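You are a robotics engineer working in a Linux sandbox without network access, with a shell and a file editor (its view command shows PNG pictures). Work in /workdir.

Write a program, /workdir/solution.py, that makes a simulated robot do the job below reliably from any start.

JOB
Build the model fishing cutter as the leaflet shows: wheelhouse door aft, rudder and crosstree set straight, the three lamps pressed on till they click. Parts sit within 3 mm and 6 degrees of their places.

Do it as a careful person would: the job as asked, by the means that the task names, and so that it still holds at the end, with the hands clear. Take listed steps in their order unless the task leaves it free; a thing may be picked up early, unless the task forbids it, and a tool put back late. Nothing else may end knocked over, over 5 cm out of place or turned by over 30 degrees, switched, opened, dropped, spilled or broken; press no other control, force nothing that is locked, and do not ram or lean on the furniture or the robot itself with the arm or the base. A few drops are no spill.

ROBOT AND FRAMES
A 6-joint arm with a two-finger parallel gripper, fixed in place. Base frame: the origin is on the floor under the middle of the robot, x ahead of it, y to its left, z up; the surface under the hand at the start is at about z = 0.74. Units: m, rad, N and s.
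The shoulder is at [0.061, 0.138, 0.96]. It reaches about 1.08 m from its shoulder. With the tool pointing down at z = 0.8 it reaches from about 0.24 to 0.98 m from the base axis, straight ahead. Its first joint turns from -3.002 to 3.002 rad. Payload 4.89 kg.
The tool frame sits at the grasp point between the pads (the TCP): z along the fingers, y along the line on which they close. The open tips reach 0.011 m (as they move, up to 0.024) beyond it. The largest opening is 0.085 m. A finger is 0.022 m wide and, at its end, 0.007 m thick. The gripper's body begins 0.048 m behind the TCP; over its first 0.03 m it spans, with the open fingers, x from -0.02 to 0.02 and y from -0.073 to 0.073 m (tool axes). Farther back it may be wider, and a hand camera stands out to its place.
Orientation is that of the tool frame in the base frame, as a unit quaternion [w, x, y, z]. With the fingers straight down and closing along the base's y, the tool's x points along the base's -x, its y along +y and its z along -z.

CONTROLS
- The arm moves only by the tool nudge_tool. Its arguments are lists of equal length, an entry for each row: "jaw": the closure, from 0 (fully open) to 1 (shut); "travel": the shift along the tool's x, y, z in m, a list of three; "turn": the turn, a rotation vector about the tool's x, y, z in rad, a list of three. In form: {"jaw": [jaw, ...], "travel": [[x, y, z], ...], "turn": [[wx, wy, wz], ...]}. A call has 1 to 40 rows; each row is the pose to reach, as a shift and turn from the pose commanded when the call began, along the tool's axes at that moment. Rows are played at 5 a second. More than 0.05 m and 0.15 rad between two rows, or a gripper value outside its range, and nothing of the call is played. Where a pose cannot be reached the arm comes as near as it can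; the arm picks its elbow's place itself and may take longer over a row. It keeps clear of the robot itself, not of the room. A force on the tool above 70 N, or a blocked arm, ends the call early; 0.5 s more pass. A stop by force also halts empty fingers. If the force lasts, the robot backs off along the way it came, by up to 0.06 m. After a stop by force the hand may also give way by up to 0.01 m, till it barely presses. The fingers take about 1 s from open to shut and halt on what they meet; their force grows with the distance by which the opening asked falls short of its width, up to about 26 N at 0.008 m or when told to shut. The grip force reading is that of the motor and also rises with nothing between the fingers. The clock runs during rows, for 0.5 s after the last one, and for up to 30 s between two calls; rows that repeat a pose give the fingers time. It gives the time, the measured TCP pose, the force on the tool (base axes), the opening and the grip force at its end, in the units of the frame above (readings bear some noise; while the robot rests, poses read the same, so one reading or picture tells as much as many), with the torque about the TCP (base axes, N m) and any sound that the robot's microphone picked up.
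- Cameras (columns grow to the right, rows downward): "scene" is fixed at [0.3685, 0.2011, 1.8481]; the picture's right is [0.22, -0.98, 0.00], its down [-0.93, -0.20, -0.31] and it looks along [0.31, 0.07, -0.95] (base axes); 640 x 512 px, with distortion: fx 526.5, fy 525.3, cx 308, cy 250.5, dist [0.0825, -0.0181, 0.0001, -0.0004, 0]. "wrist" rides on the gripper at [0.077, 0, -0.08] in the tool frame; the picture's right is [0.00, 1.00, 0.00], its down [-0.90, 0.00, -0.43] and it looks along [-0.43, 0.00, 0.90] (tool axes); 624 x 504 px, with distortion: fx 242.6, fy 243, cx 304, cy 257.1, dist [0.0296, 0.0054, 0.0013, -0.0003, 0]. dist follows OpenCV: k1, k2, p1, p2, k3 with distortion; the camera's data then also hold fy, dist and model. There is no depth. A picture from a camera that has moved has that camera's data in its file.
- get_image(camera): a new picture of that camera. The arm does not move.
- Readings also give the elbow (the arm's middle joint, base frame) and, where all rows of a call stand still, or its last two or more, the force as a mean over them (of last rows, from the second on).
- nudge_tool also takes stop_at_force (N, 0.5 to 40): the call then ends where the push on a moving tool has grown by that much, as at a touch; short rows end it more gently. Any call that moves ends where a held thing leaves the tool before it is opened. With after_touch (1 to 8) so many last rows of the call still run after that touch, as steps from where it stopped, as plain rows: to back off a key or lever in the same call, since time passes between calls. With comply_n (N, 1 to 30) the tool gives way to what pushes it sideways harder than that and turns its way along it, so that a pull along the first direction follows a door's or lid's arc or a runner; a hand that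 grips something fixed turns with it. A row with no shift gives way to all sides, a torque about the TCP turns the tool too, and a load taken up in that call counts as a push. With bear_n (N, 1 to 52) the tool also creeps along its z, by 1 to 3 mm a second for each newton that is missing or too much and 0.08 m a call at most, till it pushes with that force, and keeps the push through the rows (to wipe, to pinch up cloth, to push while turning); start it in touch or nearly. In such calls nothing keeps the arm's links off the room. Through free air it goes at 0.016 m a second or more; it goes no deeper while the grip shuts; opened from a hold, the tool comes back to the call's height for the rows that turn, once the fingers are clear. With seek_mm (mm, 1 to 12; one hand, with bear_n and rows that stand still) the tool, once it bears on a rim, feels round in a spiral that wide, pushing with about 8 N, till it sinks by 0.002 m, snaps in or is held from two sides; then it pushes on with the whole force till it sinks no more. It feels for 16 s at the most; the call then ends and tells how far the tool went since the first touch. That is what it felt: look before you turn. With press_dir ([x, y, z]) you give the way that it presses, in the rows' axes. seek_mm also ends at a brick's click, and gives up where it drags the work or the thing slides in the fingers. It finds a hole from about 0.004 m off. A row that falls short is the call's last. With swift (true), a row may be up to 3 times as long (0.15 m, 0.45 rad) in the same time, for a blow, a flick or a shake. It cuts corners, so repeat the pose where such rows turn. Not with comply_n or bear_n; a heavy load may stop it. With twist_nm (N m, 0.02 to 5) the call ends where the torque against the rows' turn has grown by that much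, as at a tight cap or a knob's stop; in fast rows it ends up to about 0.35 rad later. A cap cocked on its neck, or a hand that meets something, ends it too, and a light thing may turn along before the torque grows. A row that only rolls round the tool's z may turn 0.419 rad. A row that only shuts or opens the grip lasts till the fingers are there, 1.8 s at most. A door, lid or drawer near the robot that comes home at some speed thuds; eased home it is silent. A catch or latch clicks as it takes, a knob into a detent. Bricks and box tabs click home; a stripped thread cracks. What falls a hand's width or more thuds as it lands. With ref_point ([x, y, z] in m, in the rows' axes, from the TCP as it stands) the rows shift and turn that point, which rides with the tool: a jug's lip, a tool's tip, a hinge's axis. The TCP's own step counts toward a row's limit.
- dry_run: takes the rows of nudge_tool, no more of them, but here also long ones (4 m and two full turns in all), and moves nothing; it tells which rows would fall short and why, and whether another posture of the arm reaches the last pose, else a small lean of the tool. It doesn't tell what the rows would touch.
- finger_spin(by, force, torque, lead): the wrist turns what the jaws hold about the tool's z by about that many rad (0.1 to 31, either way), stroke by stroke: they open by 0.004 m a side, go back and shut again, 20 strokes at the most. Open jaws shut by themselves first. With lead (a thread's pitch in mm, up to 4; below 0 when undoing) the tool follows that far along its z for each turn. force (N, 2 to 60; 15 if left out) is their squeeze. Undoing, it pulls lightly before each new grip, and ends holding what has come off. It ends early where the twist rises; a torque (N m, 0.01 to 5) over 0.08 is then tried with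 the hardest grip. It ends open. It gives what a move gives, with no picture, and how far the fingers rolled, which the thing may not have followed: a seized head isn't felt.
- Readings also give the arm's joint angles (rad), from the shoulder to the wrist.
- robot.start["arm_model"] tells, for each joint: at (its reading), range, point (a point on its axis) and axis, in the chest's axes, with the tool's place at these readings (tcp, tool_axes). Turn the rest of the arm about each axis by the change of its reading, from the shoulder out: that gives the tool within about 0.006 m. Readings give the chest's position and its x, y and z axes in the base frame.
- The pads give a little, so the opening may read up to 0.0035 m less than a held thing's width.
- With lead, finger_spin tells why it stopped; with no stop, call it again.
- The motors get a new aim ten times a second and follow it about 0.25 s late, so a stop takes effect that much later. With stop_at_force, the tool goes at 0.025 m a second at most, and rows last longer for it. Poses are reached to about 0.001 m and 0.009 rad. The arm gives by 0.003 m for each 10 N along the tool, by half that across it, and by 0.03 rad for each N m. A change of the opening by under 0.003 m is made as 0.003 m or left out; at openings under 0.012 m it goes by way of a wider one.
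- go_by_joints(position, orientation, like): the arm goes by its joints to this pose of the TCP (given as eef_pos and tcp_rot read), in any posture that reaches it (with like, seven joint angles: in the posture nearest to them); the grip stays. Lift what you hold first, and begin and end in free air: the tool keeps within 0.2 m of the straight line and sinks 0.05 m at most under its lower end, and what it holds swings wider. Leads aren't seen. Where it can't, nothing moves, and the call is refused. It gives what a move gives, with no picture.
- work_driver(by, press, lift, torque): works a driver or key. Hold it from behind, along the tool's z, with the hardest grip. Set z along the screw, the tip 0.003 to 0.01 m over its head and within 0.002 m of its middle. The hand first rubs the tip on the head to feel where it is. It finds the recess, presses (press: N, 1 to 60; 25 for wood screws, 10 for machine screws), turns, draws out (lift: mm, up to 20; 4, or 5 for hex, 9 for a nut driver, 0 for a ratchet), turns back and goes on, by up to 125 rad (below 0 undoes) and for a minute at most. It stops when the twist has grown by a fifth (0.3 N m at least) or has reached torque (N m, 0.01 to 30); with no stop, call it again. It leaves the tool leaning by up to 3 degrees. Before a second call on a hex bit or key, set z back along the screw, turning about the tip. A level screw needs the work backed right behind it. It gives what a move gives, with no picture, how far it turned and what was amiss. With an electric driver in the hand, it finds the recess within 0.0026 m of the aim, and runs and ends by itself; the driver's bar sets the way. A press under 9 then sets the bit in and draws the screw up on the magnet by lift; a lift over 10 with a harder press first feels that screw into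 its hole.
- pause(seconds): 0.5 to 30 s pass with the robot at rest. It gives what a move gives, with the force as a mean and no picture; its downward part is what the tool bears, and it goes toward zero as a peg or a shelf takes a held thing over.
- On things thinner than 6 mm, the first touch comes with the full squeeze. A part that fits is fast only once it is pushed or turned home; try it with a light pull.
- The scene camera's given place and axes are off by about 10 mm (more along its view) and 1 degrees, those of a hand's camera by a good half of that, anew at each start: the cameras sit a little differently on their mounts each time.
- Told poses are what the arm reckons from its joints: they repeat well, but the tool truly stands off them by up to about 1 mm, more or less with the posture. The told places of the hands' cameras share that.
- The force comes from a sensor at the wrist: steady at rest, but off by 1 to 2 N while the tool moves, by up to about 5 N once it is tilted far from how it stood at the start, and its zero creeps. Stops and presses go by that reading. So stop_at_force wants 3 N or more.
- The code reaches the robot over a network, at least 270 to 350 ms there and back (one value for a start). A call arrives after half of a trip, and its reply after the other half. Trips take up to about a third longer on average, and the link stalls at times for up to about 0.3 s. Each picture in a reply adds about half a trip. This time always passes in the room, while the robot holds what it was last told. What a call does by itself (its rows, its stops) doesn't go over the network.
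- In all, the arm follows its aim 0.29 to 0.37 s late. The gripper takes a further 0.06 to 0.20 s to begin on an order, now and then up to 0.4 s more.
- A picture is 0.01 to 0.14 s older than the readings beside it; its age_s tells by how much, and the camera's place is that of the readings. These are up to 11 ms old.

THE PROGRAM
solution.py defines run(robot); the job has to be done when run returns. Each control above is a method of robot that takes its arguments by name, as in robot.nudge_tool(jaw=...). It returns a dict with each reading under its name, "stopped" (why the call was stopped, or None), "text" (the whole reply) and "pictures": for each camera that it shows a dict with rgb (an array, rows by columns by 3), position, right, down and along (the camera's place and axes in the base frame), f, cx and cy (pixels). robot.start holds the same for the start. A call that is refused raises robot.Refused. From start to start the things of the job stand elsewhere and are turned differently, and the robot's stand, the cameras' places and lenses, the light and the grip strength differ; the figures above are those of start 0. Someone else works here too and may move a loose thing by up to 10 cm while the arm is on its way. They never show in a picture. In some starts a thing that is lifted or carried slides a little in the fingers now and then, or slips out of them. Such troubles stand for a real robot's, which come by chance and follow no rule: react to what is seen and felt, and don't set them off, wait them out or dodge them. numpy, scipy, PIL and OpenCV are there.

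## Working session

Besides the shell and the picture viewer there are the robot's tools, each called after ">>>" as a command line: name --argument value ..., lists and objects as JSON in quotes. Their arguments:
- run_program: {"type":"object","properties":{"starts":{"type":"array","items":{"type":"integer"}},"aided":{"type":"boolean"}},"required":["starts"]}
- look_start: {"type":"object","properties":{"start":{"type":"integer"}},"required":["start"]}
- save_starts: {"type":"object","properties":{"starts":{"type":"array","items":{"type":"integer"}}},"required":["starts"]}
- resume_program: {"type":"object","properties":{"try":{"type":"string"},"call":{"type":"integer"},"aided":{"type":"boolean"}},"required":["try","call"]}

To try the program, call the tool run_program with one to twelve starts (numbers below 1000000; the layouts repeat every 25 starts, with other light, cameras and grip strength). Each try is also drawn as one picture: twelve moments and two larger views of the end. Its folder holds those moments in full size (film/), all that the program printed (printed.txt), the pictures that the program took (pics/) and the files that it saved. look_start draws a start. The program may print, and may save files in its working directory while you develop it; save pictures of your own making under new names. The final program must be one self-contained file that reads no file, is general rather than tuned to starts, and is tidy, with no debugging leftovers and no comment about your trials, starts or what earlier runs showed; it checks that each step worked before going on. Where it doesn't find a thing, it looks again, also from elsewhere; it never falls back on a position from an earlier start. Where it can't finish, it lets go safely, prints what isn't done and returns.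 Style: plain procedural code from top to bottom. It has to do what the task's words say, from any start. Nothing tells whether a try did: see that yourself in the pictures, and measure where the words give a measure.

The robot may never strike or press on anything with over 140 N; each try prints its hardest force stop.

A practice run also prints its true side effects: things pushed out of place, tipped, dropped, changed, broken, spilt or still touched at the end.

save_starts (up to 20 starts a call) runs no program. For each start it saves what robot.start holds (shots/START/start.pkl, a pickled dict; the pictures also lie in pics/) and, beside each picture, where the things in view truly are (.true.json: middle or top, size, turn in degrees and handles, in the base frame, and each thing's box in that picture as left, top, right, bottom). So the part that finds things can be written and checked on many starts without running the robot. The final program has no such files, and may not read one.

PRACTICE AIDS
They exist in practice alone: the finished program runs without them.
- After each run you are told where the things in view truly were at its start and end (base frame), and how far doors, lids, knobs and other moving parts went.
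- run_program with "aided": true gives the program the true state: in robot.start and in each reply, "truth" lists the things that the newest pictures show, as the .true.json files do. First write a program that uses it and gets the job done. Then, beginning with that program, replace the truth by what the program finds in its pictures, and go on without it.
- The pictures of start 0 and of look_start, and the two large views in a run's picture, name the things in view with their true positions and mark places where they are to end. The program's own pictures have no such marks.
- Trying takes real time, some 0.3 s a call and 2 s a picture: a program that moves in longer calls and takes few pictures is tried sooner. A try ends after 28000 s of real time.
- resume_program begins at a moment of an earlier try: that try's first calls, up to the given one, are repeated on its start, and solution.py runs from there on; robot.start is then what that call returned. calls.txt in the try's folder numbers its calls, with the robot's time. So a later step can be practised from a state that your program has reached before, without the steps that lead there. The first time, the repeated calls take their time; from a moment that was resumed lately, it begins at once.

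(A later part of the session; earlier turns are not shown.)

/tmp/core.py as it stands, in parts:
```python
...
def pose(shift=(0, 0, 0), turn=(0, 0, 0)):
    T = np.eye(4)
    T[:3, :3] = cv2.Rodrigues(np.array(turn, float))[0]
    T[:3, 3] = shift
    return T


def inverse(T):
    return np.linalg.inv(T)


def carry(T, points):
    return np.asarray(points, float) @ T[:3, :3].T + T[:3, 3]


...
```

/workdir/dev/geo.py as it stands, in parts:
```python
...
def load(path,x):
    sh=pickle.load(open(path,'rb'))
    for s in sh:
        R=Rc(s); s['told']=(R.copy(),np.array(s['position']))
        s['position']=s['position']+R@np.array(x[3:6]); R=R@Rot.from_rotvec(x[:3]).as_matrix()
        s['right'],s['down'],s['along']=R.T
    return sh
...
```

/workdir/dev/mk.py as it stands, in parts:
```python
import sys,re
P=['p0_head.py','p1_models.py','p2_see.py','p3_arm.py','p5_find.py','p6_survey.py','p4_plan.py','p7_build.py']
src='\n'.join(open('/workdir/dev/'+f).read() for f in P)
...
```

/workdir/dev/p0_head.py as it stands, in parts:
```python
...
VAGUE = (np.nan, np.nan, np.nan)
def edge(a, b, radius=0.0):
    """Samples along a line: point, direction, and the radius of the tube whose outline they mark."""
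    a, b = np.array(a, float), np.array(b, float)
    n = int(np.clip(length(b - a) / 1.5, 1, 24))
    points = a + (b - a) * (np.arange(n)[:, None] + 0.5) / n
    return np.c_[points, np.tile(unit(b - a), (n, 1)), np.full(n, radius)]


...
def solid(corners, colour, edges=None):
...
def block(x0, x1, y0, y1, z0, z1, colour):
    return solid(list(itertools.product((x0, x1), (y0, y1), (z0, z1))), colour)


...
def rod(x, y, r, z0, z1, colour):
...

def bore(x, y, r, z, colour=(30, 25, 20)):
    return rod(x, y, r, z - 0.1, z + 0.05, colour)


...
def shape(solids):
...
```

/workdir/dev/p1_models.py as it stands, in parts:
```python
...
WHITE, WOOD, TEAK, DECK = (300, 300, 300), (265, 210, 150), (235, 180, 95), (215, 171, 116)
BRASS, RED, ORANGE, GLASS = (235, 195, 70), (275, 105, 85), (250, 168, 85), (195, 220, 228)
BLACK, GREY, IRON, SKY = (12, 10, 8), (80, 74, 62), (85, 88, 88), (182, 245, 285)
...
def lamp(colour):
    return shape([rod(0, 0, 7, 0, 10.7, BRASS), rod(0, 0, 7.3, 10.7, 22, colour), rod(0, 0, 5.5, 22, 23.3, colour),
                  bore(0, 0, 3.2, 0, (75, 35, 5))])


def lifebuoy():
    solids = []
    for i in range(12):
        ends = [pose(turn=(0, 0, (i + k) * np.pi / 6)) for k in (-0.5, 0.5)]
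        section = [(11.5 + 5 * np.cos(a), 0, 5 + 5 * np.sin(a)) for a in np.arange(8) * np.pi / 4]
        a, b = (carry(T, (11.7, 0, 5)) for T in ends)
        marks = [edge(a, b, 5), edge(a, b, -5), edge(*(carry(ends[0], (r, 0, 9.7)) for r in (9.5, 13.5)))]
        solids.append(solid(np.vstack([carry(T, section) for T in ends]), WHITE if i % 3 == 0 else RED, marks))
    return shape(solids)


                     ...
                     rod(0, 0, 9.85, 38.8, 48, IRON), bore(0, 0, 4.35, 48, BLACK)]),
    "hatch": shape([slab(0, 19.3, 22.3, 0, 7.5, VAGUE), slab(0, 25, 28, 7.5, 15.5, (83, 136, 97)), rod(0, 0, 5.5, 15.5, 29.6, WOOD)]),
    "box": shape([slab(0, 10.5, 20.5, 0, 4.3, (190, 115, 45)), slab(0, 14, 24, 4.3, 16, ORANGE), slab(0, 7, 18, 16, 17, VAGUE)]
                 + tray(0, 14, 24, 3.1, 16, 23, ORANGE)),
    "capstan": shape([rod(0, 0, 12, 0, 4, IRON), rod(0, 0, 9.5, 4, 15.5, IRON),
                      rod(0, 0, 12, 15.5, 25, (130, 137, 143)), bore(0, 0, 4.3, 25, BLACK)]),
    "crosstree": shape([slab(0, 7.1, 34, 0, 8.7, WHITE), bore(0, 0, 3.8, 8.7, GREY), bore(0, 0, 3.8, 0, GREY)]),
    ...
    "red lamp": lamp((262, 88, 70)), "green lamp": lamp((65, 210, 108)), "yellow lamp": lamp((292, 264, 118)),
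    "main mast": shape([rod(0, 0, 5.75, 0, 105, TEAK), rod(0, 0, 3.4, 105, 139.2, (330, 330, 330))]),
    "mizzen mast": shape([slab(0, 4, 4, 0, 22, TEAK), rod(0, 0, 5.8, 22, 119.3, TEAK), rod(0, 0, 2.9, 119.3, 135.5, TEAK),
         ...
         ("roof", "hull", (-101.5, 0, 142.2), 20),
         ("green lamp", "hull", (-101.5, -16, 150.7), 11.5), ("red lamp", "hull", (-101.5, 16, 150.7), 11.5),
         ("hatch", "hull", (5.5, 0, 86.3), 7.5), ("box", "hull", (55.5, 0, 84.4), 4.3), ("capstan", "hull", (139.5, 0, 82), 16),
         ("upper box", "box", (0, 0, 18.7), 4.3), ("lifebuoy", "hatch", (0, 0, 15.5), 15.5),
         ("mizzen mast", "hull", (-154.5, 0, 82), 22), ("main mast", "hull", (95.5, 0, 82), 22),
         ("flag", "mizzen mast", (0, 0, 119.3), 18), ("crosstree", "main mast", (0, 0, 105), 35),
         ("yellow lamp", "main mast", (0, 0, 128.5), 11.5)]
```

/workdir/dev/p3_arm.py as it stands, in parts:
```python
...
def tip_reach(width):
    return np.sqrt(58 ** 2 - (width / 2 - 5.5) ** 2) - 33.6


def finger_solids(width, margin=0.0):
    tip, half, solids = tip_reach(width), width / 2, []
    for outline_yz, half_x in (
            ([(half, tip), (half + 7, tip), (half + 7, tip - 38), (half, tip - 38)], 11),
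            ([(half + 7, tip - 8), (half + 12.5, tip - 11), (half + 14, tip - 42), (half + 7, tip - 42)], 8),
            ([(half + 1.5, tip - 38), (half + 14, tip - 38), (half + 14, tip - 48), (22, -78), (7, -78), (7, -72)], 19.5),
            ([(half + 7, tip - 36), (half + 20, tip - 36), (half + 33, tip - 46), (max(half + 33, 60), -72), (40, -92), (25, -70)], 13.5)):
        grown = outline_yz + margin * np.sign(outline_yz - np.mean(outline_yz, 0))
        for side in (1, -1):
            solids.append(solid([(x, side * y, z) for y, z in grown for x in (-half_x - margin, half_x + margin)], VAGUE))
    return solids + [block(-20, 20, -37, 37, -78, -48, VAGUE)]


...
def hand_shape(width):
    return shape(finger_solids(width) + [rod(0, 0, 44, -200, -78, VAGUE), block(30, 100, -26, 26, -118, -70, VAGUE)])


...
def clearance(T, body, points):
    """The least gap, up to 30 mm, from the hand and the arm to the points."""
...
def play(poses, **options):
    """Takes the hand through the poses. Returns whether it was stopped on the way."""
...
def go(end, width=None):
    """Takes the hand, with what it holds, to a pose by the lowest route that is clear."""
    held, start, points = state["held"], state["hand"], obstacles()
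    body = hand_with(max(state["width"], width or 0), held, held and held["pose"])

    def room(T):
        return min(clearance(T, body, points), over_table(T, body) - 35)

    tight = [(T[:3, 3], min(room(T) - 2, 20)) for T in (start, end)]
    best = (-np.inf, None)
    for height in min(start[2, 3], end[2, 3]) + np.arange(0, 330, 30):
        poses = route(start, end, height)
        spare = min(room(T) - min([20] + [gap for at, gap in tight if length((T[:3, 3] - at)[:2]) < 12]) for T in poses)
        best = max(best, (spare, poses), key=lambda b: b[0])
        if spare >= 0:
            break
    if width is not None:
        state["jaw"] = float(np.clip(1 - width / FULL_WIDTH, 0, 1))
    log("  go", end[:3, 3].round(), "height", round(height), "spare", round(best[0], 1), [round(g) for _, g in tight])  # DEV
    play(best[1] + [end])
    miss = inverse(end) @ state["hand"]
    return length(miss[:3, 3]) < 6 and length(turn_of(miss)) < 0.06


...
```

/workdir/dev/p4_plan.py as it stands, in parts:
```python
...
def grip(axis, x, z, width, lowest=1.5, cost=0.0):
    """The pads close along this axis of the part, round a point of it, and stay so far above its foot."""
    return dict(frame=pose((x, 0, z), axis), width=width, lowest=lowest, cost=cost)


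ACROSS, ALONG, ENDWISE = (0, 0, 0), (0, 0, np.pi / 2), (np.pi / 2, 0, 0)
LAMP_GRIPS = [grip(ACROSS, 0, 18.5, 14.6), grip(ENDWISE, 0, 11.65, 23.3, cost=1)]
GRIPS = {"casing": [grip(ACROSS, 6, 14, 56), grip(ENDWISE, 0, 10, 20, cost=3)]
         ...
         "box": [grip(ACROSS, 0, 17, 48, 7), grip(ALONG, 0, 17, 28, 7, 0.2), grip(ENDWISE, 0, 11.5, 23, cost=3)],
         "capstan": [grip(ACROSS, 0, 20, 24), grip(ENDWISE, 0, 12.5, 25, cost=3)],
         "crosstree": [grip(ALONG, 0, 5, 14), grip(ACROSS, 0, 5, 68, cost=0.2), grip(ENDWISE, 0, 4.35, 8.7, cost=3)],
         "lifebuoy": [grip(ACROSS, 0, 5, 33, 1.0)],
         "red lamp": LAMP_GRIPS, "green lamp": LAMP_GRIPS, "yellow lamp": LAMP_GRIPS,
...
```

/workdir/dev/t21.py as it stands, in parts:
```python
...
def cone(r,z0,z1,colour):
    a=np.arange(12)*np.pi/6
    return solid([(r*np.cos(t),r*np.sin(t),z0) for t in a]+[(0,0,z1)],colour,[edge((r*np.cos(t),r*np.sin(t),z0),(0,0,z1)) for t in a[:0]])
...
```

View /workdir/v/a.png

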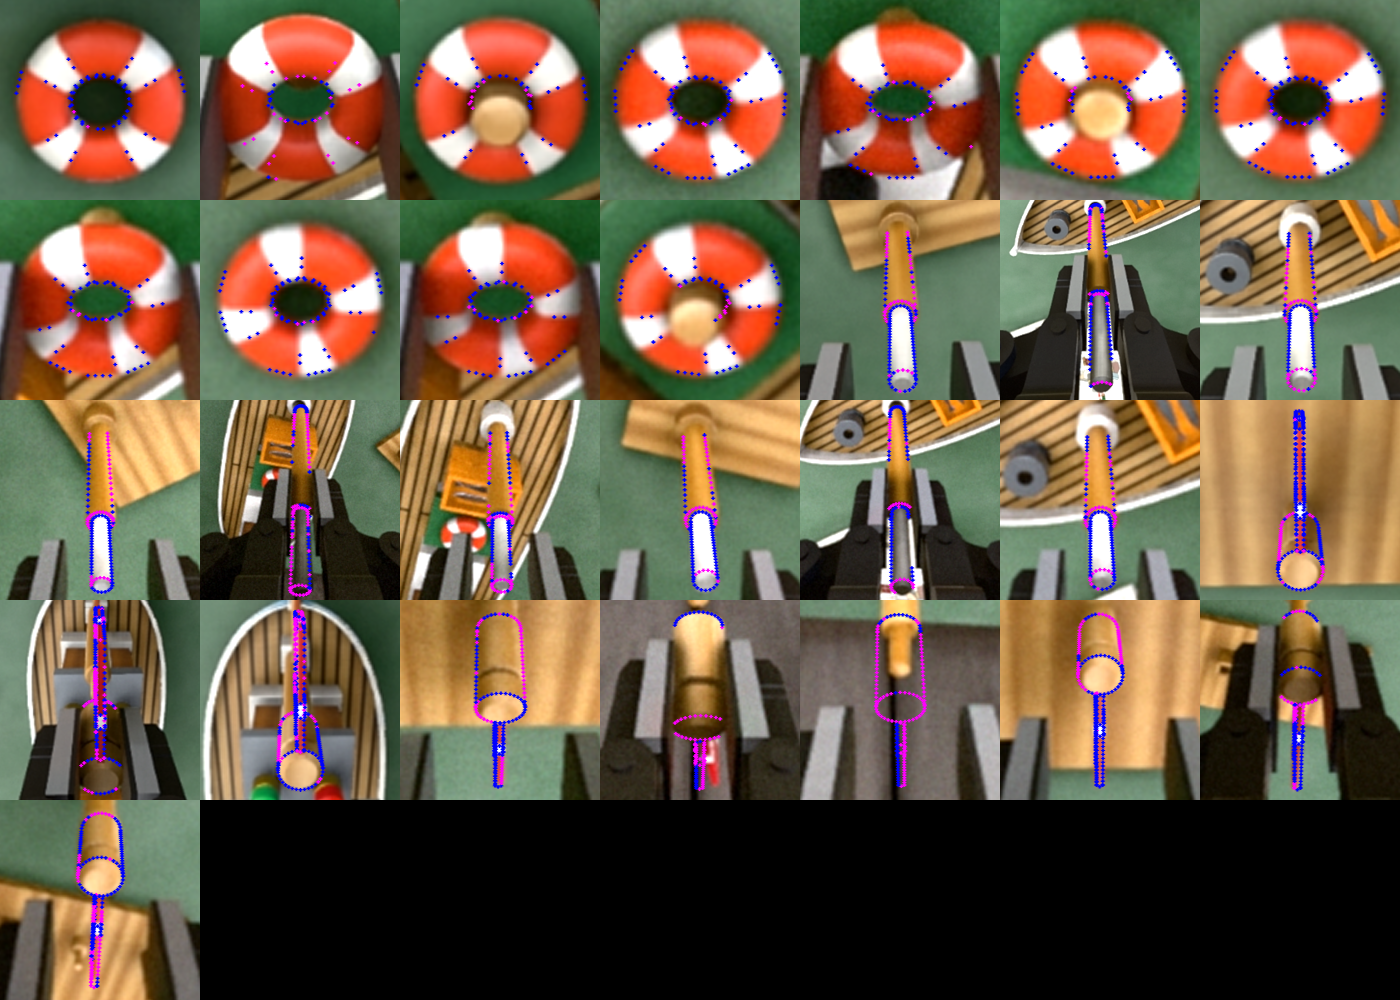

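```bash
cd /workdir/dev; python lv.py 010_start0 53 100 f | cut -c1-200; python lv.py 010_start3 338 410 f | grep -v "play [0-9]* \[" | cut -c1-200
```

```text
53  base hull 0.81 [-0.33 0.74 0.01 0. 0. 0.2]
53  placed rudder 0.98 [0.05 -0.81 0.7 0.3 -1.77 0.44]
53 == rudder attempt 1
53  off seat [0.81 0.7 0.03 0.01] False
53 == wheelhouse attempt 0
53  off seat [643.05 -102.6 0. 1.98] False
53  plan True ((1.3), 49.5, 'lean', ([8., 8.]), ([495.88, -159.37, 740.17, 0. , 0. , -70.32])) cpu 234
53  go [499. -167. 834.] height 954 spare 2.8 [20, 20]
54  play 28 [-0. -0.4 -0.1] [-0.9 -0.1 0.3] 64.4
55  close wheelhouse 0.98 [0.65 -0.43 0.01 0. 0. 0.71]
56  play 3 [0.7 0.2 -0.4] [-0.4 0.3 -0.1] 64.4
57  play 7 {'saf': 6} [0.2 -0.1 -0.1] [-0.1 -0.1 0.1] 64.4
58  play 4 [-0.1 0. 0.2] [-0.9 0. -0.1] 50.0
59  play 6 [-1. -0.2 -0.2] [-0.2 -0.1 -0.7] 50.0
59  go [854. 374. 980.] height 849 spare 4.6 [-2, 20]
60  play 35 [-180.2 -414.9 -82.5] [-0.3 -0.7 -0.2] 1.2 stopped in row 13: the held thing left the tool ['heard: thud'] thud
60 !! mishap: the wheelhouse slipped out
61  play 5 [0. 0.1 0.] [-0.1 -0.1 -0.6] 0.0
61 == wheelhouse attempt 1
61  go [682. -39. 990.] height 927 spare 10.0 [20, 20]
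62  play 35 [0. -0.4 0.3] [0.5 0.4 -0.3] 85.2
63  play 31 [-0.1 0.8 -0.2] [-0.4 0.4 -0.8] 85.2
64  go [664. -119. 976.] height 976 spare 10.0 [20, 20]
65  play 20 [0.1 -0.8 0.6] [0.4 0.1 -0.5] 85.2
66  go [576. -42. 968.] height 968 spare 10.0 [20, 20]
67  play 33 [0.2 0.3 0.4] [0.4 -1.4 0.5] 85.2
68  go [687. 37. 974.] height 968 spare 10.0 [20, 20]
69  play 37 [-0.3 0. -0.2] [-0.8 -0.3 -0.7] 85.2
70  play 3 [0.5 -0.6 0.3] [-0.8 -0.5 -0.6] 85.2
71  locate wheelhouse 0.78 [661.69 -82.58 765.27 -63.82 77.17 -77.17]
71  off seat [495.81 -77.5 1.57 1.44] False
71  plan False ((4.49), 48, 'lean', ([37., 52.]), ([661.69, -82.58, 765.27, -63.82, 77.17, -77.17])) cpu 290
71  go [731. -96. 814.] height 814 spare 3.3 [20, 20]
72  play 21 [0.4 0.1 -0.] [-1.4 1.1 -1.1] 63.2
73  play 7 [-0.1 -0.2 0.1] [-1.6 0.9 -1.1] 63.2
74  close wheelhouse 0.83 [0.07 0. 0.17 0. -0.28 0.]
75  play 3 [0.2 0.1 0.4] [-1.4 1. -1.5] 63.2
76  play 7 {'saf': 6} [0.3 -0.5 -0.1] [-1.3 0.8 -1.] 63.2
77  play 4 [-0.1 0.5 0.2] [-1.5 0.5 -1.6] 48.0
78  play 6 [-0.1 0.2 -0.4] [-2.1 1.3 -2.2] 48.0
78  go [672. -276. 813.] height 869 spare 2.0 [-2, -4]
79  play 32 [-1.5 -0.7 -0.4] [-1.4 -1.8 -1.1] 48.0
80  play 4 [-0.3 0.3 0.1] [-1. -1.8 -1.4] 48.0
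81  hover wheelhouse 0.77 [0.18 0.3 -0.21 0.19 -0.27 0.25] 0.3
82  play 2 [0.2 0. 0.2] [-1.5 -2. -1.3] 48.0
83  play 11 {'saf': 4} [0.9 -0. 6.1] [-1.1 -1.8 0.] 48.0 stopped in row 8: F
83  lowered [0.95 -0.12 -0.67] 4 thud
84  play 4 [-0.1 0. 0.] [-0.8 -1.3 -0.6] 56.8
85  play 7 [-0.7 0. 0.1] [-1.4 -1.8 -1.4] 56.8
86  placed wheelhouse 0.84 [-0.49 -1.68 0. 0. 0. -0.39]
86 == wheelhouse attempt 2
86  off seat [682.43 -102.6 0. 0.05] False
86  plan True ((0.34), 49.5, 'lean', ([8., 8.]), ([672.83, -283.71, 740.17, -0. , 0. , 179.61])) cpu 321
86  go [665. -284. 834.] height 841 spare 10.0 [-3, 20]
87  play 26 [0.3 -0.5 -0.9] [-0.2 -0.6 0.1] 64.8
88  close wheelhouse 0.92 [0.57 1.77 0.14 -0. 0. 0.58]
89  play 3 [0.7 0.3 0.1] [-0.1 0. 0.1] 64.8
90  play 7 {'saf': 6} [-0.5 0.4 0.7] [-0.5 -0.7 0.1] 64.8
91  play 4 [-0.3 0. 0.1] [0. -0.5 0.4] 50.0
92  play 6 [0. -0.3 -0.5] [-0.1 -0.3 -1.] 50.0
92  go [853. 374. 981.] height 880 spare 2.2 [-2, 20]
93  play 24 [-2.1 0.7 1.8] [-0.3 -0.3 -0.5] 50.0
94  play 4 [-0.6 -0. 0.3] [-0.8 -0.3 -0.3] 50.0
95  base hull 0.83 [-0.26 1.04 -0.05 0. 0. 0.47]
95  hover wheelhouse 0.38 [-0.61 0.3 0.21 0.26 1.9 0.16] 0.3
95  slid? 0.85 [0.66 0.36 5. 0.6 -1.02 0.16]
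96  play 2 [0.2 -0.2 -0.6] [0.2 -0.7 0.] 50.0
97  play 35 {'saf': 4} [0.3 0.1 6.5] [-0.2 -0.5 0.4] 50.0 stopped in row 33: F
97  lowered [0.34 0.02 -0.11] 4
98  play 4 [0. 0. 0.] [-0.2 -0.5 0.1] 59.6
99  play 7 [-0.3 -0.5 -0.4] [0. -0.9 -1.] 59.6
100  base hull 0.87 [-0.12 -0.19 -0.3 0. 0. 0.02]
100  placed wheelhouse 0.73 [-0.01 0.1 -0.2 0.01 0.34 0.33]
100 == wheelhouse attempt 3
100  off seat [0.1 -0.2 0.01 0.01] False
100 == funnel attempt 0
100  off seat [262.42 -101.62 0. 0.] False
100  plan True ((0.0), 20, 'lean', ([0., 0.]), ([717.41, 128.51, 740.17, 0. , 0. , 124.17])) cpu 354
100  go [717. 129. 840.] height 960 spare 10.0 [16, 20]
338  base hull 0.89 [-0.13 -0. 0.01 0. 0. -0.]
338  placed crosstree 0.96 [-0.52 -0.16 -0.44 0.13 -0.93 0.25]
338 == crosstree attempt 1
338  off seat [0.54 -0.44 0.02 0.] False
338 == yellow lamp attempt 0
338  off seat [294.9 -199.18 1.59 0.] False
338  plan True ((6.91), 14.6, 'lean', ([60., 31.]), ([477.31, -389.26, 747.98, 90.98, -15.93, -38.94])) cpu 991
338  go [435. -450. 789.] height 879 spare 0.7 [20, -8]
339 !! mishap: the hand did not reach the part
340 == yellow lamp attempt 1
340  off seat [294.9 -199.18 1.59 0.] False
340  plan True ((6.91), 14.6, 'lean', ([60., 31.]), ([477.31, -389.26, 747.98, 90.98, -15.93, -38.94])) cpu 995
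340  go [435. -450. 789.] height 789 spare 2.0 [6, -11]
341 !! mishap: the hand did not reach the part
342 == yellow lamp attempt 2
342  off seat [294.9 -199.18 1.59 0.] False
342  plan True ((6.91), 14.6, 'lean', ([60., 31.]), ([477.31, -389.26, 747.98, 90.98, -15.93, -38.94])) cpu 999
342  go [435. -450. 789.] height 789 spare 2.0 [1, -11]
343 !! mishap: the hand did not reach the part
344 == yellow lamp attempt 3
344  off seat [294.9 -199.18 1.59 0.] False
344  plan True ((6.91), 14.6, 'lean', ([60., 31.]), ([477.31, -389.26, 747.98, 90.98, -15.93, -38.94])) cpu 1002
344  go [435. -450. 789.] height 789 spare 2.0 [4, -11]
345 !! mishap: the hand did not reach the part
346 == yellow lamp attempt 4
346  off seat [294.9 -199.18 1.59 0.] False
346  plan True ((6.91), 14.6, 'lean', ([60., 31.]), ([477.31, -389.26, 747.98, 90.98, -15.93, -38.94])) cpu 1005
346  go [435. -450. 789.] height 789 spare 2.0 [4, -11]
347 !! mishap: the hand did not reach the part
348 == yellow lamp attempt 5
348  off seat [294.9 -199.18 1.59 0.] False
348  plan True ((6.91), 14.6, 'lean', ([60., 31.]), ([477.31, -389.26, 747.98, 90.98, -15.93, -38.94])) cpu 1007
348  go [435. -450. 789.] height 789 spare 2.0 [4, -11]
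350  close yellow lamp 0.62 [1.09 0.23 -0.38 1.13 -4.24 -0.]
352  play 7 {'saf': 6} [-0.7 -0.3 -0.] [-2.4 1.6 -2.] 29.3
354  go [407. -657. 1029.] height 858 spare 1.2 [-4, 20]
357  base hull 0.91 [0.18 -0.43 0.07 0. 0. -0.01]
357  carrier main mast 0.59 [96.05 0.95 82.16 1.28 -0.26 -44.94]
357  hover yellow lamp 0.43 [-0.51 0.08 -0.08 0.01 0.06 -0.01] 0.5
357  slid? 0.82 [-13.79 0.87 11.93 0.79 14.67 -1.24]
359  play 19 {'saf': 4} [-0.1 0. 0.1] [-1. -0.9 0.] 15.2
359  lowered [-0.14 0.02 -5.92] 4
360  play 11 {'saf': 25} [0. -0.1 0.2] [-1.1 -0.8 0.2] 15.2
360  lowered [-0.14 -0.08 -16.72] 25
363  base hull 0.85 [-0.18 -0.46 0.18 0. 0. 0.07]
363  placed yellow lamp 0.46 [0.42 0.29 -0.44 -0.24 0. -0.]
363 == yellow lamp attempt 6
363  off seat [0.51 -0.44 0. 0.] False
363  go [410. -671. 1030.] height 1030 spare 2.9 [20, 20]
366  play 33 {'saf': 35} [-0.2 -0.9 7.9] [-1. -0.7 14.5] 0.0
366  pressed [-0.21 -0.87 -14.11]
367 == yellow lamp attempt 7
367  off seat [0.51 -0.44 0. 0.] False
367  go [410. -671. 1030.] height 1022 spare 9.1 [18, 20]
370  play 34 {'saf': 35} [-0. -0.6 7.7] [-1.3 -0.4 14.9] 0.0
370  pressed [-0.01 -0.57 -14.31]
371 == yellow lamp attempt 8
371  off seat [0.51 -0.44 0. 0.] False
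371  go [556. -515. 1043.] height 1021 spare 10.0 [20, 20]
374  go [511. -564. 998.] height 998 spare 10.0 [20, 20]
376  go [525. -475. 1005.] height 998 spare 3.8 [20, 20]
378  go [607. -466. 1028.] height 1007 spare 7.1 [20, 20]
380  go [413. -657. 1014.] height 1044 spare 7.8 [20, 20]
384  go [363. -696. 998.] height 998 spare 7.1 [20, 20]
386  go [400. -614. 1005.] height 998 spare 0.4 [20, 20]
388  go [472. -625. 1000.] height 1000 spare 10.0 [20, 20]
390  inspect casing 4 0.74 [0.56 0.09 0.01 0.]
390  inspect rudder 4 0.79 [0.5 0.71 0.06 0.07]
390  inspect wheelhouse 0 1 [0.8 -0.13 0. 0.01]
390  inspect funnel 4 0.85 [0.99 -0.1 0.02 0.]
390  inspect roof 4 0.72 [0.25 0.51 0.01 0.01]
390  inspect green lamp 4 0.67 [0.34 1.62 0. 0.]
390  inspect red lamp 4 0.79 [0.26 1.57 0.01 0.]
390  inspect hatch 4 0.68 [0.27 1.63 0.01 0.]
390  inspect box 4 0.59 [2.34 -2.55 0.03 0.01]
390  inspect capstan 4 0.71 [0.11 0.54 0. 0.]
390  inspect upper box 4 0.75 [3.31 1.33 0.03 0.02]
390  inspect lifebuoy 4 0.87 [1.55 0.6 0.01 0.]
390  inspect mizzen mast 4 0.64 [0.44 0.96 0.03 0.]
390  inspect main mast 4 0.65 [0.46 0.14 0.01 0.]
390  inspect flag 4 0.77 [0.71 -0.79 0.09 0.01]
390  inspect crosstree 4 0.87 [0.5 0.27 0. 0.02]
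390  inspect yellow lamp 4 0.22 [3.25 0.85 0.03 0.]
390 == rudder attempt 0
390  off seat [0.5 0.71 0.06 0.07] False
390  plan True ((7.14), 11.6, 'lean', ([33., 30.]), ([606.7 , -461.96, 817.53, -3.77, -1.99, -128.81])) cpu 1133
390  go [634. -427. 889.] height 1039 spare 2.2 [20, 20]
393  base hull 0.89 [-0.46 -0.4 0.24 0. 0. 0.1]
393  close rudder 0.76 [0.14 0.77 0.36 0.3 0.39 0.76]
395  play 7 {'saf': 6} [0.1 0.3 0.7] [-0.1 -1.4 0.3] 26.8
397  play 3 {'saf': 10} [-0.2 -0.2 0.7] [-0.7 -2.9 0.] 12.0
398  play 8 {'saf': 4} [0.1 -0.1 7.5] [-0.5 -2. 0.6] 12.0 stopped in row 5: F
398  lowered [0.11 -0.37 1.2] 4
401  base hull 0.85 [-0.13 0.19 0.07 0. 0. -0.13]
401  placed rudder 0.8 [0.02 -0.29 0.58 0.38 -2.02 -0.66]
401 == rudder attempt 1
401  off seat [0.29 0.58 0.04 0.01] False
401 == box attempt 0
401  off seat [2.34 -2.55 0.03 0.01] False
401  plan False None cpu 1169
401 !! mishap: there is no room to grip the box
402 == box attempt 1
402  go [457. -656. 1020.] height 1041 spare 10.0 [20, 20]
404  go [367. -681. 1007.] height 1007 spare 10.0 [20, 20]
406  go [386. -567. 969.] height 969 spare 2.3 [20, 20]
408  go [514. -613. 975.] height 971 spare 3.2 [20, 20]
410  locate box 0.55 [434.98 -641.38 823.12 -0.29 2.36 48.49]
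410  locate yellow lamp 0.77 [546.79 -751.81 747.98 34.8 96.17 83.89]
410  off seat [4.2 -2.41 0.04 0.02] False
410  plan False None cpu 1224
410 !! mishap: there is no room to grip the box
```

```bash
cd /workdir; ls runs/010_start11 | grep -v -E "^(o|v|s)[0-9]{4}"; ls runs/010_start11/film; ls runs/010_start11/pics | tail -4; cat runs/010_start11/printed.txt; cd dev; python - <<'E'
exec(open('h.py').read())
for r in ['010_start11','010_start3']:
  S={}
  for f in sorted(glob.glob('/workdir/runs/%s/v*.pkl'%r)):
    if int(f[-8:-4])>390: break
    for u in pickle.load(open(f,'rb'))['truth']: S[u['name']+(str(u['foot_top_z'][0]>0.835) if 'box' in u['name'] else '')]=u
  h=S['cutter hull']; H=pose(np.r_[np.array(h['centre'][:2])*1000,h['foot_top_z'][0]*1000],(0,0,np.radians(h['yaw'])))
  print(r,h)
  for k,u in S.items(): print('  ',k,carry(inverse(H),np.array(u['centre'])*1000).round(1),(np.array(u['foot_top_z'])*1000-H[2,3]).round(),u['yaw']-h['yaw'],u['tilt'])
E
```

```text
calls.txt
end.pkl
film
film.png
log.txt
pics
printed.txt
solution.py
00_0s.png
01_40s.png
02_120s.png
03_165s.png
04_210s.png
05_262s.png
06_371s.png
07_465s.png
08_574s.png
09_718s.png
10_989s.png
11_1133s.png
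424_wrist.json
424_wrist.png
426_wrist.json
426_wrist.png
The cutter is built.
28 !! mishap: the casing slipped out; 165 !! mishap: the red lamp did not stay
calls 379 sim 1133 real 1043
010_start11 {'name': 'cutter hull', 'centre': [0.719, -0.129, 0.821], 'size': [0.399, 0.126, 0.162], 'yaw': -86.0, 'tilt': 0, 'foot_top_z': [0.74, 0.902]}
   cutter hull [ 0.  0. 81.] [  0. 162.] 0.0 0
   engine casing [-80.2  -0.4 102. ] [ 82. 122.] 0.0 0
   wheelhouse [-100.2   -0.   122. ] [102. 142.] 0.0 0
   wheelhouse roof [-101.2    0.1  146. ] [142. 151.] 180.0 0
   funnel [-48.2  -0.6 126. ] [102. 150.] -49.0 0
   fish hatch [  6.   -0.4 102. ] [ 87. 118.] 1.0 0
   lifebuoy [  6.   -0.4 108. ] [103. 113.] 208.0 0
   fish boxFalse [56.2  1.1 95. ] [ 84. 107.] 180.0 0
   capstan [140.4   1.2  94. ] [ 82. 107.] -82.0 0
   main mast [ 96.3   1.3 152. ] [ 82. 222.] -16.0 0
   crosstree [ 96.3   1.3 191. ] [187. 196.] 180.0 0
   mizzen mast [-187.5   -0.9  150. ] [ 80. 220.] 0.0 2
   danish flag [-176.5   -0.7  217. ] [200. 233.] 1.0 3
   rudder [-212.6   -1.2   58. ] [20. 97.] 1.0 3
   red side lamp [-101.1   16.1  164. ] [152. 176.] 71.0 0
   fish boxTrue [ 56.2   1.1 113. ] [102. 125.] 180.0 0
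010_start3 {'name': 'cutter hull', 'centre': [0.474, -0.604, 0.821], 'size': [0.399, 0.126, 0.162], 'yaw': -133.0, 'tilt': 0, 'foot_top_z': [0.74, 0.902]}
   cutter hull [ 0. -0. 81.] [  0. 162.] 0.0 0
   engine casing [-80.7  -0.  102. ] [ 82. 122.] 0.0 0
   wheelhouse [-101.2   -0.   122. ] [102. 142.] 0.0 0
   wheelhouse roof [-101.2   -0.   146. ] [142. 151.] 180.0 0
   funnel [-48.8  -0.4 126. ] [102. 150.] 98.0 0
   fish hatch [  5.7  -0.2 102. ] [ 87. 118.] 0.0 0
   lifebuoy [  5.    0.5 108. ] [103. 113.] 80.0 0
   fish boxFalse [55.9 -1.2 95. ] [ 84. 107.] 0.0 0
   capstan [140.8   0.   94. ] [ 82. 107.] 51.0 0
   main mast [ 96.9   0.2 152. ] [ 82. 222.] -46.0 0
   crosstree [ 96.9   0.2 191. ] [187. 196.] 179.0 0
   mizzen mast [-187.5    0.2  150. ] [ 80. 220.] 0.0 2
   danish flag [-176.2   -0.2  216. ] [197. 234.] 0.0 7
   rudder [-212.3   -2.5   58. ] [20. 97.] 5.0 3
   red side lamp [-100.6   15.5  164. ] [152. 176.] 165.0 0
   fish boxTrue [ 55.9  -1.2 113. ] [102. 125.] 180.0 0
```

```bash
cd /workdir/dev; python - <<'E'
exec(open('h.py').read())
for r in ['010_start11','010_start3','010_start0']:
  last={}
  for f in sorted(glob.glob('/workdir/runs/%s/v*.pkl'%r)):
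    for u in pickle.load(open(f,'rb'))['truth']:
        if u['name'] in ('danish flag','mizzen mast','rudder'):
            x=(u['tilt'],u['yaw'],tuple(u['foot_top_z']))
            if last.get(u['name'])!=x: print(r,f[-8:-4],u['name'],x,u['centre'])
            last[u['name']]=x
E
```

```text
010_start11 0002 mizzen mast (2, -73.0, (0.75, 0.89)) [0.592, 0.226, 0.82]
010_start11 0002 danish flag (3, -73.0, (0.765, 0.799)) [0.543, 0.195, 0.782]
010_start11 0002 rudder (3, -73.0, (0.754, 0.831)) [0.488, 0.18, 0.792]
010_start11 0062 rudder (1, -90.0, (0.795, 0.869)) [0.71, 0.081, 0.832]
010_start11 0067 rudder (3, -89.0, (0.76, 0.837)) [0.71, 0.081, 0.798]
010_start11 0110 rudder (3, -85.0, (0.76, 0.837)) [0.703, 0.083, 0.798]
010_start11 0275 mizzen mast (1, -85.0, (0.852, 0.991)) [0.706, 0.057, 0.921]
010_start11 0281 mizzen mast (2, -86.0, (0.82, 0.96)) [0.705, 0.058, 0.89]
010_start11 0304 danish flag (1, -86.0, (0.968, 1.0)) [0.706, 0.044, 0.984]
010_start11 0309 danish flag (2, -85.0, (0.94, 0.973)) [0.706, 0.047, 0.957]
010_start11 0323 danish flag (3, -85.0, (0.94, 0.973)) [0.706, 0.047, 0.957]
010_start3 0002 mizzen mast (2, -144.0, (0.75, 0.89)) [0.767, -0.381, 0.82]
010_start3 0002 danish flag (3, -144.0, (0.765, 0.799)) [0.722, -0.344, 0.782]
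010_start3 0002 rudder (3, -144.0, (0.754, 0.831)) [0.689, -0.297, 0.792]
010_start3 0048 rudder (2, -135.0, (0.794, 0.868)) [0.619, -0.45, 0.831]
010_start3 0054 rudder (3, -133.0, (0.76, 0.837)) [0.619, -0.451, 0.798]
010_start3 0100 danish flag (4, -144.0, (0.765, 0.799)) [0.722, -0.344, 0.782]
010_start3 0109 mizzen mast (2, -145.0, (0.75, 0.89)) [0.772, -0.381, 0.82]
010_start3 0109 danish flag (4, -145.0, (0.764, 0.799)) [0.727, -0.344, 0.782]
010_start3 0132 rudder (3, -129.0, (0.76, 0.837)) [0.617, -0.447, 0.798]
010_start3 0165 rudder (3, -128.0, (0.76, 0.837)) [0.617, -0.447, 0.798]
010_start3 0207 rudder (3, -129.0, (0.76, 0.837)) [0.618, -0.447, 0.798]
010_start3 0222 rudder (3, -128.0, (0.76, 0.837)) [0.618, -0.447, 0.798]
010_start3 0289 mizzen mast (4, -135.0, (0.851, 0.993)) [0.605, -0.465, 0.922]
010_start3 0289 danish flag (5, -145.0, (0.764, 0.799)) [0.729, -0.346, 0.781]
010_start3 0294 mizzen mast (1, -134.0, (0.82, 0.96)) [0.602, -0.467, 0.89]
010_start3 0317 danish flag (1, -134.0, (0.969, 1.001)) [0.592, -0.478, 0.985]
010_start3 0323 mizzen mast (2, -133.0, (0.82, 0.96)) [0.602, -0.467, 0.89]
010_start3 0323 danish flag (7, -133.0, (0.937, 0.974)) [0.594, -0.475, 0.956]
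010_start3 0401 rudder (3, -133.0, (0.76, 0.837)) [0.619, -0.448, 0.798]
010_start3 0456 mizzen mast (2, -134.0, (0.82, 0.96)) [0.603, -0.469, 0.89]
010_start3 0456 danish flag (8, -134.0, (0.937, 0.974)) [0.596, -0.478, 0.956]
010_start3 0456 rudder (3, -135.0, (0.76, 0.837)) [0.62, -0.45, 0.798]
010_start0 0002 mizzen mast (2, -117.0, (0.75, 0.89)) [0.684, 0.638, 0.82]
010_start0 0002 danish flag (3, -117.0, (0.765, 0.799)) [0.627, 0.649, 0.782]
010_start0 0002 rudder (3, -117.0, (0.754, 0.831)) [0.577, 0.677, 0.792]
010_start0 0047 rudder (1, 176.0, (0.794, 0.868)) [0.967, 0.366, 0.831]
010_start0 0053 rudder (3, 177.0, (0.76, 0.837)) [0.968, 0.367, 0.798]
010_start0 0137 rudder (3, -176.0, (0.76, 0.837)) [0.966, 0.412, 0.798]
010_start0 0342 mizzen mast (1, -177.0, (0.851, 0.99)) [0.938, 0.41, 0.921]
010_start0 0347 mizzen mast (2, -176.0, (0.82, 0.96)) [0.94, 0.41, 0.89]
010_start0 0385 danish flag (2, -168.0, (0.969, 1.002)) [0.923, 0.411, 0.986]
010_start0 0392 danish flag (5, -168.0, (0.964, 0.999)) [0.917, 0.41, 0.981]
010_start0 0397 danish flag (107, 93.0, (0.819, 0.876)) [0.898, 0.424, 0.848]
```

```bash
cd /workdir/dev; python - <<'E'
import re
def sub(f,a,b):
    s=open(f).read(); assert s.count(a)==1,(f,a,s.count(a)); open(f,'w').write(s.replace(a,b))
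# models
sub('p0_head.py','''def bore(x''','''def cone(r, z0, z1, colour):
    return solid([(r * np.cos(t), r * np.sin(t), z0) for t in np.arange(12) * np.pi / 6] + [(0, 0, z1)], colour, [])


def bore(x''')
sub('p1_models.py','''    return shape([rod(0, 0, 7, 0, 10.7, BRASS), rod(0, 0, 7.3, 10.7, 22, colour), rod(0, 0, 5.5, 22, 23.3, colour),
                  bore(0, 0, 3.2, 0, (75, 35, 5))])''','''    return shape([rod(0, 0, 7, 0.1, 10.4, BRASS), rod(0, 0, 7.3, 10.4, 21.2, colour), cone(7.3, 21.2, 23.7, colour),
                  bore(0, 0, 3.4, 0.1, (75, 35, 5))])''')
sub('p1_models.py','''[(11.5 + 5 * np.cos(a), 0, 5 + 5 * np.sin(a)) for a''','''[(11.9 + 5.4 * np.cos(a), 0, 5 + 5 * np.sin(a)) for a''')
sub('p1_models.py','''(11.7, 0, 5)''','''(12, 0, 5)''')
sub('p1_models.py','''edge(a, b, 5), edge(a, b, -5)''','''edge(a, b, 5.7), edge(a, b, -5.7)''')
sub('p1_models.py','''shape([rod(0, 0, 12, 0, 4, IRON), rod(0, 0, 9.5, 4, 15.5, IRON),
                      rod(0, 0, 12, 15.5, 25, (130, 137, 143)), bore(0, 0, 4.3, 25, BLACK)])''','''shape([rod(0, 0, 11.7, 0.2, 16, IRON), rod(0, 0, 11.9, 16, 25, (130, 137, 143)), bore(0, 0, 4.2, 25, BLACK)])''')
sub('p1_models.py','''rod(0, 0, 5.75, 0, 105, TEAK), rod(0, 0, 3.4, 105, 139.2,''','''rod(0, 0, 5.6, 0, 105.4, TEAK), rod(0, 0, 3.5, 105.4, 139.4,''')
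sub('p1_models.py','''15.5, 29.6, WOOD''','''15.5, 30.3, WOOD''')
sub('p1_models.py','''(-101.5, -16, 150.7), 11.5), ("red lamp", "hull", (-101.5, 16, 150.7), 11.5)''','''(-101.5, -16, 151.8), 10), ("red lamp", "hull", (-101.5, 16, 151.8), 10)''')
sub('p1_models.py','''("lifebuoy", "hatch", (0, 0, 15.5), 15.5)''','''("lifebuoy", "hatch", (0, 0, 16.5), 14.5)''')
sub('p1_models.py','''(0, 0, 128.5), 11.5)''','''(0, 0, 129.3), 10.5)''')
# hand
sub('p3_arm.py','''    tip, half, solids = tip_reach(width), width / 2, []
''','''    tip, half, solids = tip_reach(width), width / 2, []
    crank = 0.58 - np.arcsin((half - 5.5) / 58)
    out, back = 40 + 31.7 * np.cos(crank), 84 - 31.7 * np.sin(crank)
''')
sub('p3_arm.py','''([(half + 7, tip - 36), (half + 20, tip - 36), (half + 33, tip - 46), (max(half + 33, 60), -72), (40, -92), (25, -70)], 13.5)''',
'''([(half + 7, tip - 36), (half + 20, tip - 36), (half + 33, tip - 46), (out, 5 - back), (out - 2, -9 - back),
              (30, -93), (25, -70)], 13.5)''')
sub('p3_arm.py','''    return shape(finger_solids(width) + [rod(0, 0, 44, -200, -78, VAGUE), block(30, 100, -26, 26, -118, -70, VAGUE)])''',
'''    return shape(finger_solids(width) + [rod(0, 0, 44, -200, -78, VAGUE), block(30, 100, -26, 26, -118, -70, VAGUE),
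                                         block(-61, -30, -20, 20, -135, -76, VAGUE)])''')
sub('p3_arm.py','''    play(best[1] + [end])
    miss''','''    for near, poses in itertools.groupby(best[1] + [end], lambda T: clearance(T, body, points) < 10):
        if play(list(poses), **(dict(stop_at_force=12) if near else {})):
            return False
    miss''')
sub('p3_arm.py','''    """Takes the hand, with what it holds, to a pose by the lowest route that is clear."""''','''    """Takes the hand to a pose by the lowest route that is clear, with care where it is tight. Returns whether it got there."""''')
# plan
sub('p4_plan.py','''LAMP_GRIPS = [grip(ACROSS, 0, 18.5, 14.6), grip(ENDWISE, 0, 11.65, 23.3, cost=1)]''','''LAMP_GRIPS = [grip(ACROSS, 0, 17.5, 14.6), grip(ENDWISE, 0, 11.8, 23.6, cost=6)]''')
sub('p4_plan.py','''grip(ACROSS, 0, 20, 24), grip(ENDWISE''','''grip(ACROSS, 0, 20, 23), grip(ENDWISE''')
sub('p4_plan.py','''[grip(ACROSS, 0, 5, 33, 1.0)]''','''[grip(ACROSS, 0, 5, 32.5, 1.0)]''')
E
sed -n 95,123p p4_plan.py
```

```text
    return best if best["cost"] < np.inf else None


def free_spots(item, count):
    """Spots on the table, in easy reach and with room round them."""
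    spots = table_grid(30)
    radius = length(spots - state["shoulder"][:2])
    spots = spots[(inside_table(spots) > 55) & (radius > 430) & (radius < 800)]
    room = np.minimum(KDTree(obstacles(item)[:, :2]).query(spots)[0] - item["shape"]["radius"], 110)
    score = room - 0.04 * length(spots - where(item)[:2, 3]) + 10 * CHANCE.normal(size=len(spots))
    return spots[np.argsort(-score)[:count]]


def on_table(spots, rest):
    return [pose((x, y, state["table"]), (0, 0, a)) @ rest for x, y in spots for a in np.arange(8) * np.pi / 4]


def plan_regrip(item, seat, depth):
    """A move to a free spot, best one from which the part can then be taken to its seat. Returns None if there is none."""
    spots, best = free_spots(item, 2), (np.inf, None)
    for rest in rests(item["kind"]):
        if plan_hold(item, where(item), on_table(spots, rest), 20, 3):
            for end in on_table(spots, rest):
                plan = plan_hold(item, where(item), [end], 20, 3)
                onward = plan and plan["cost"] < best[0] and plan_hold(item, plan["end"], [seat], depth, 12)
                if plan:
                    cost = plan["cost"] + (onward["cost"] if onward else 100 + 20 * CHANCE.random())
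                    best = min(best, (cost, plan), key=lambda b: b[0])
    return best[1]
```

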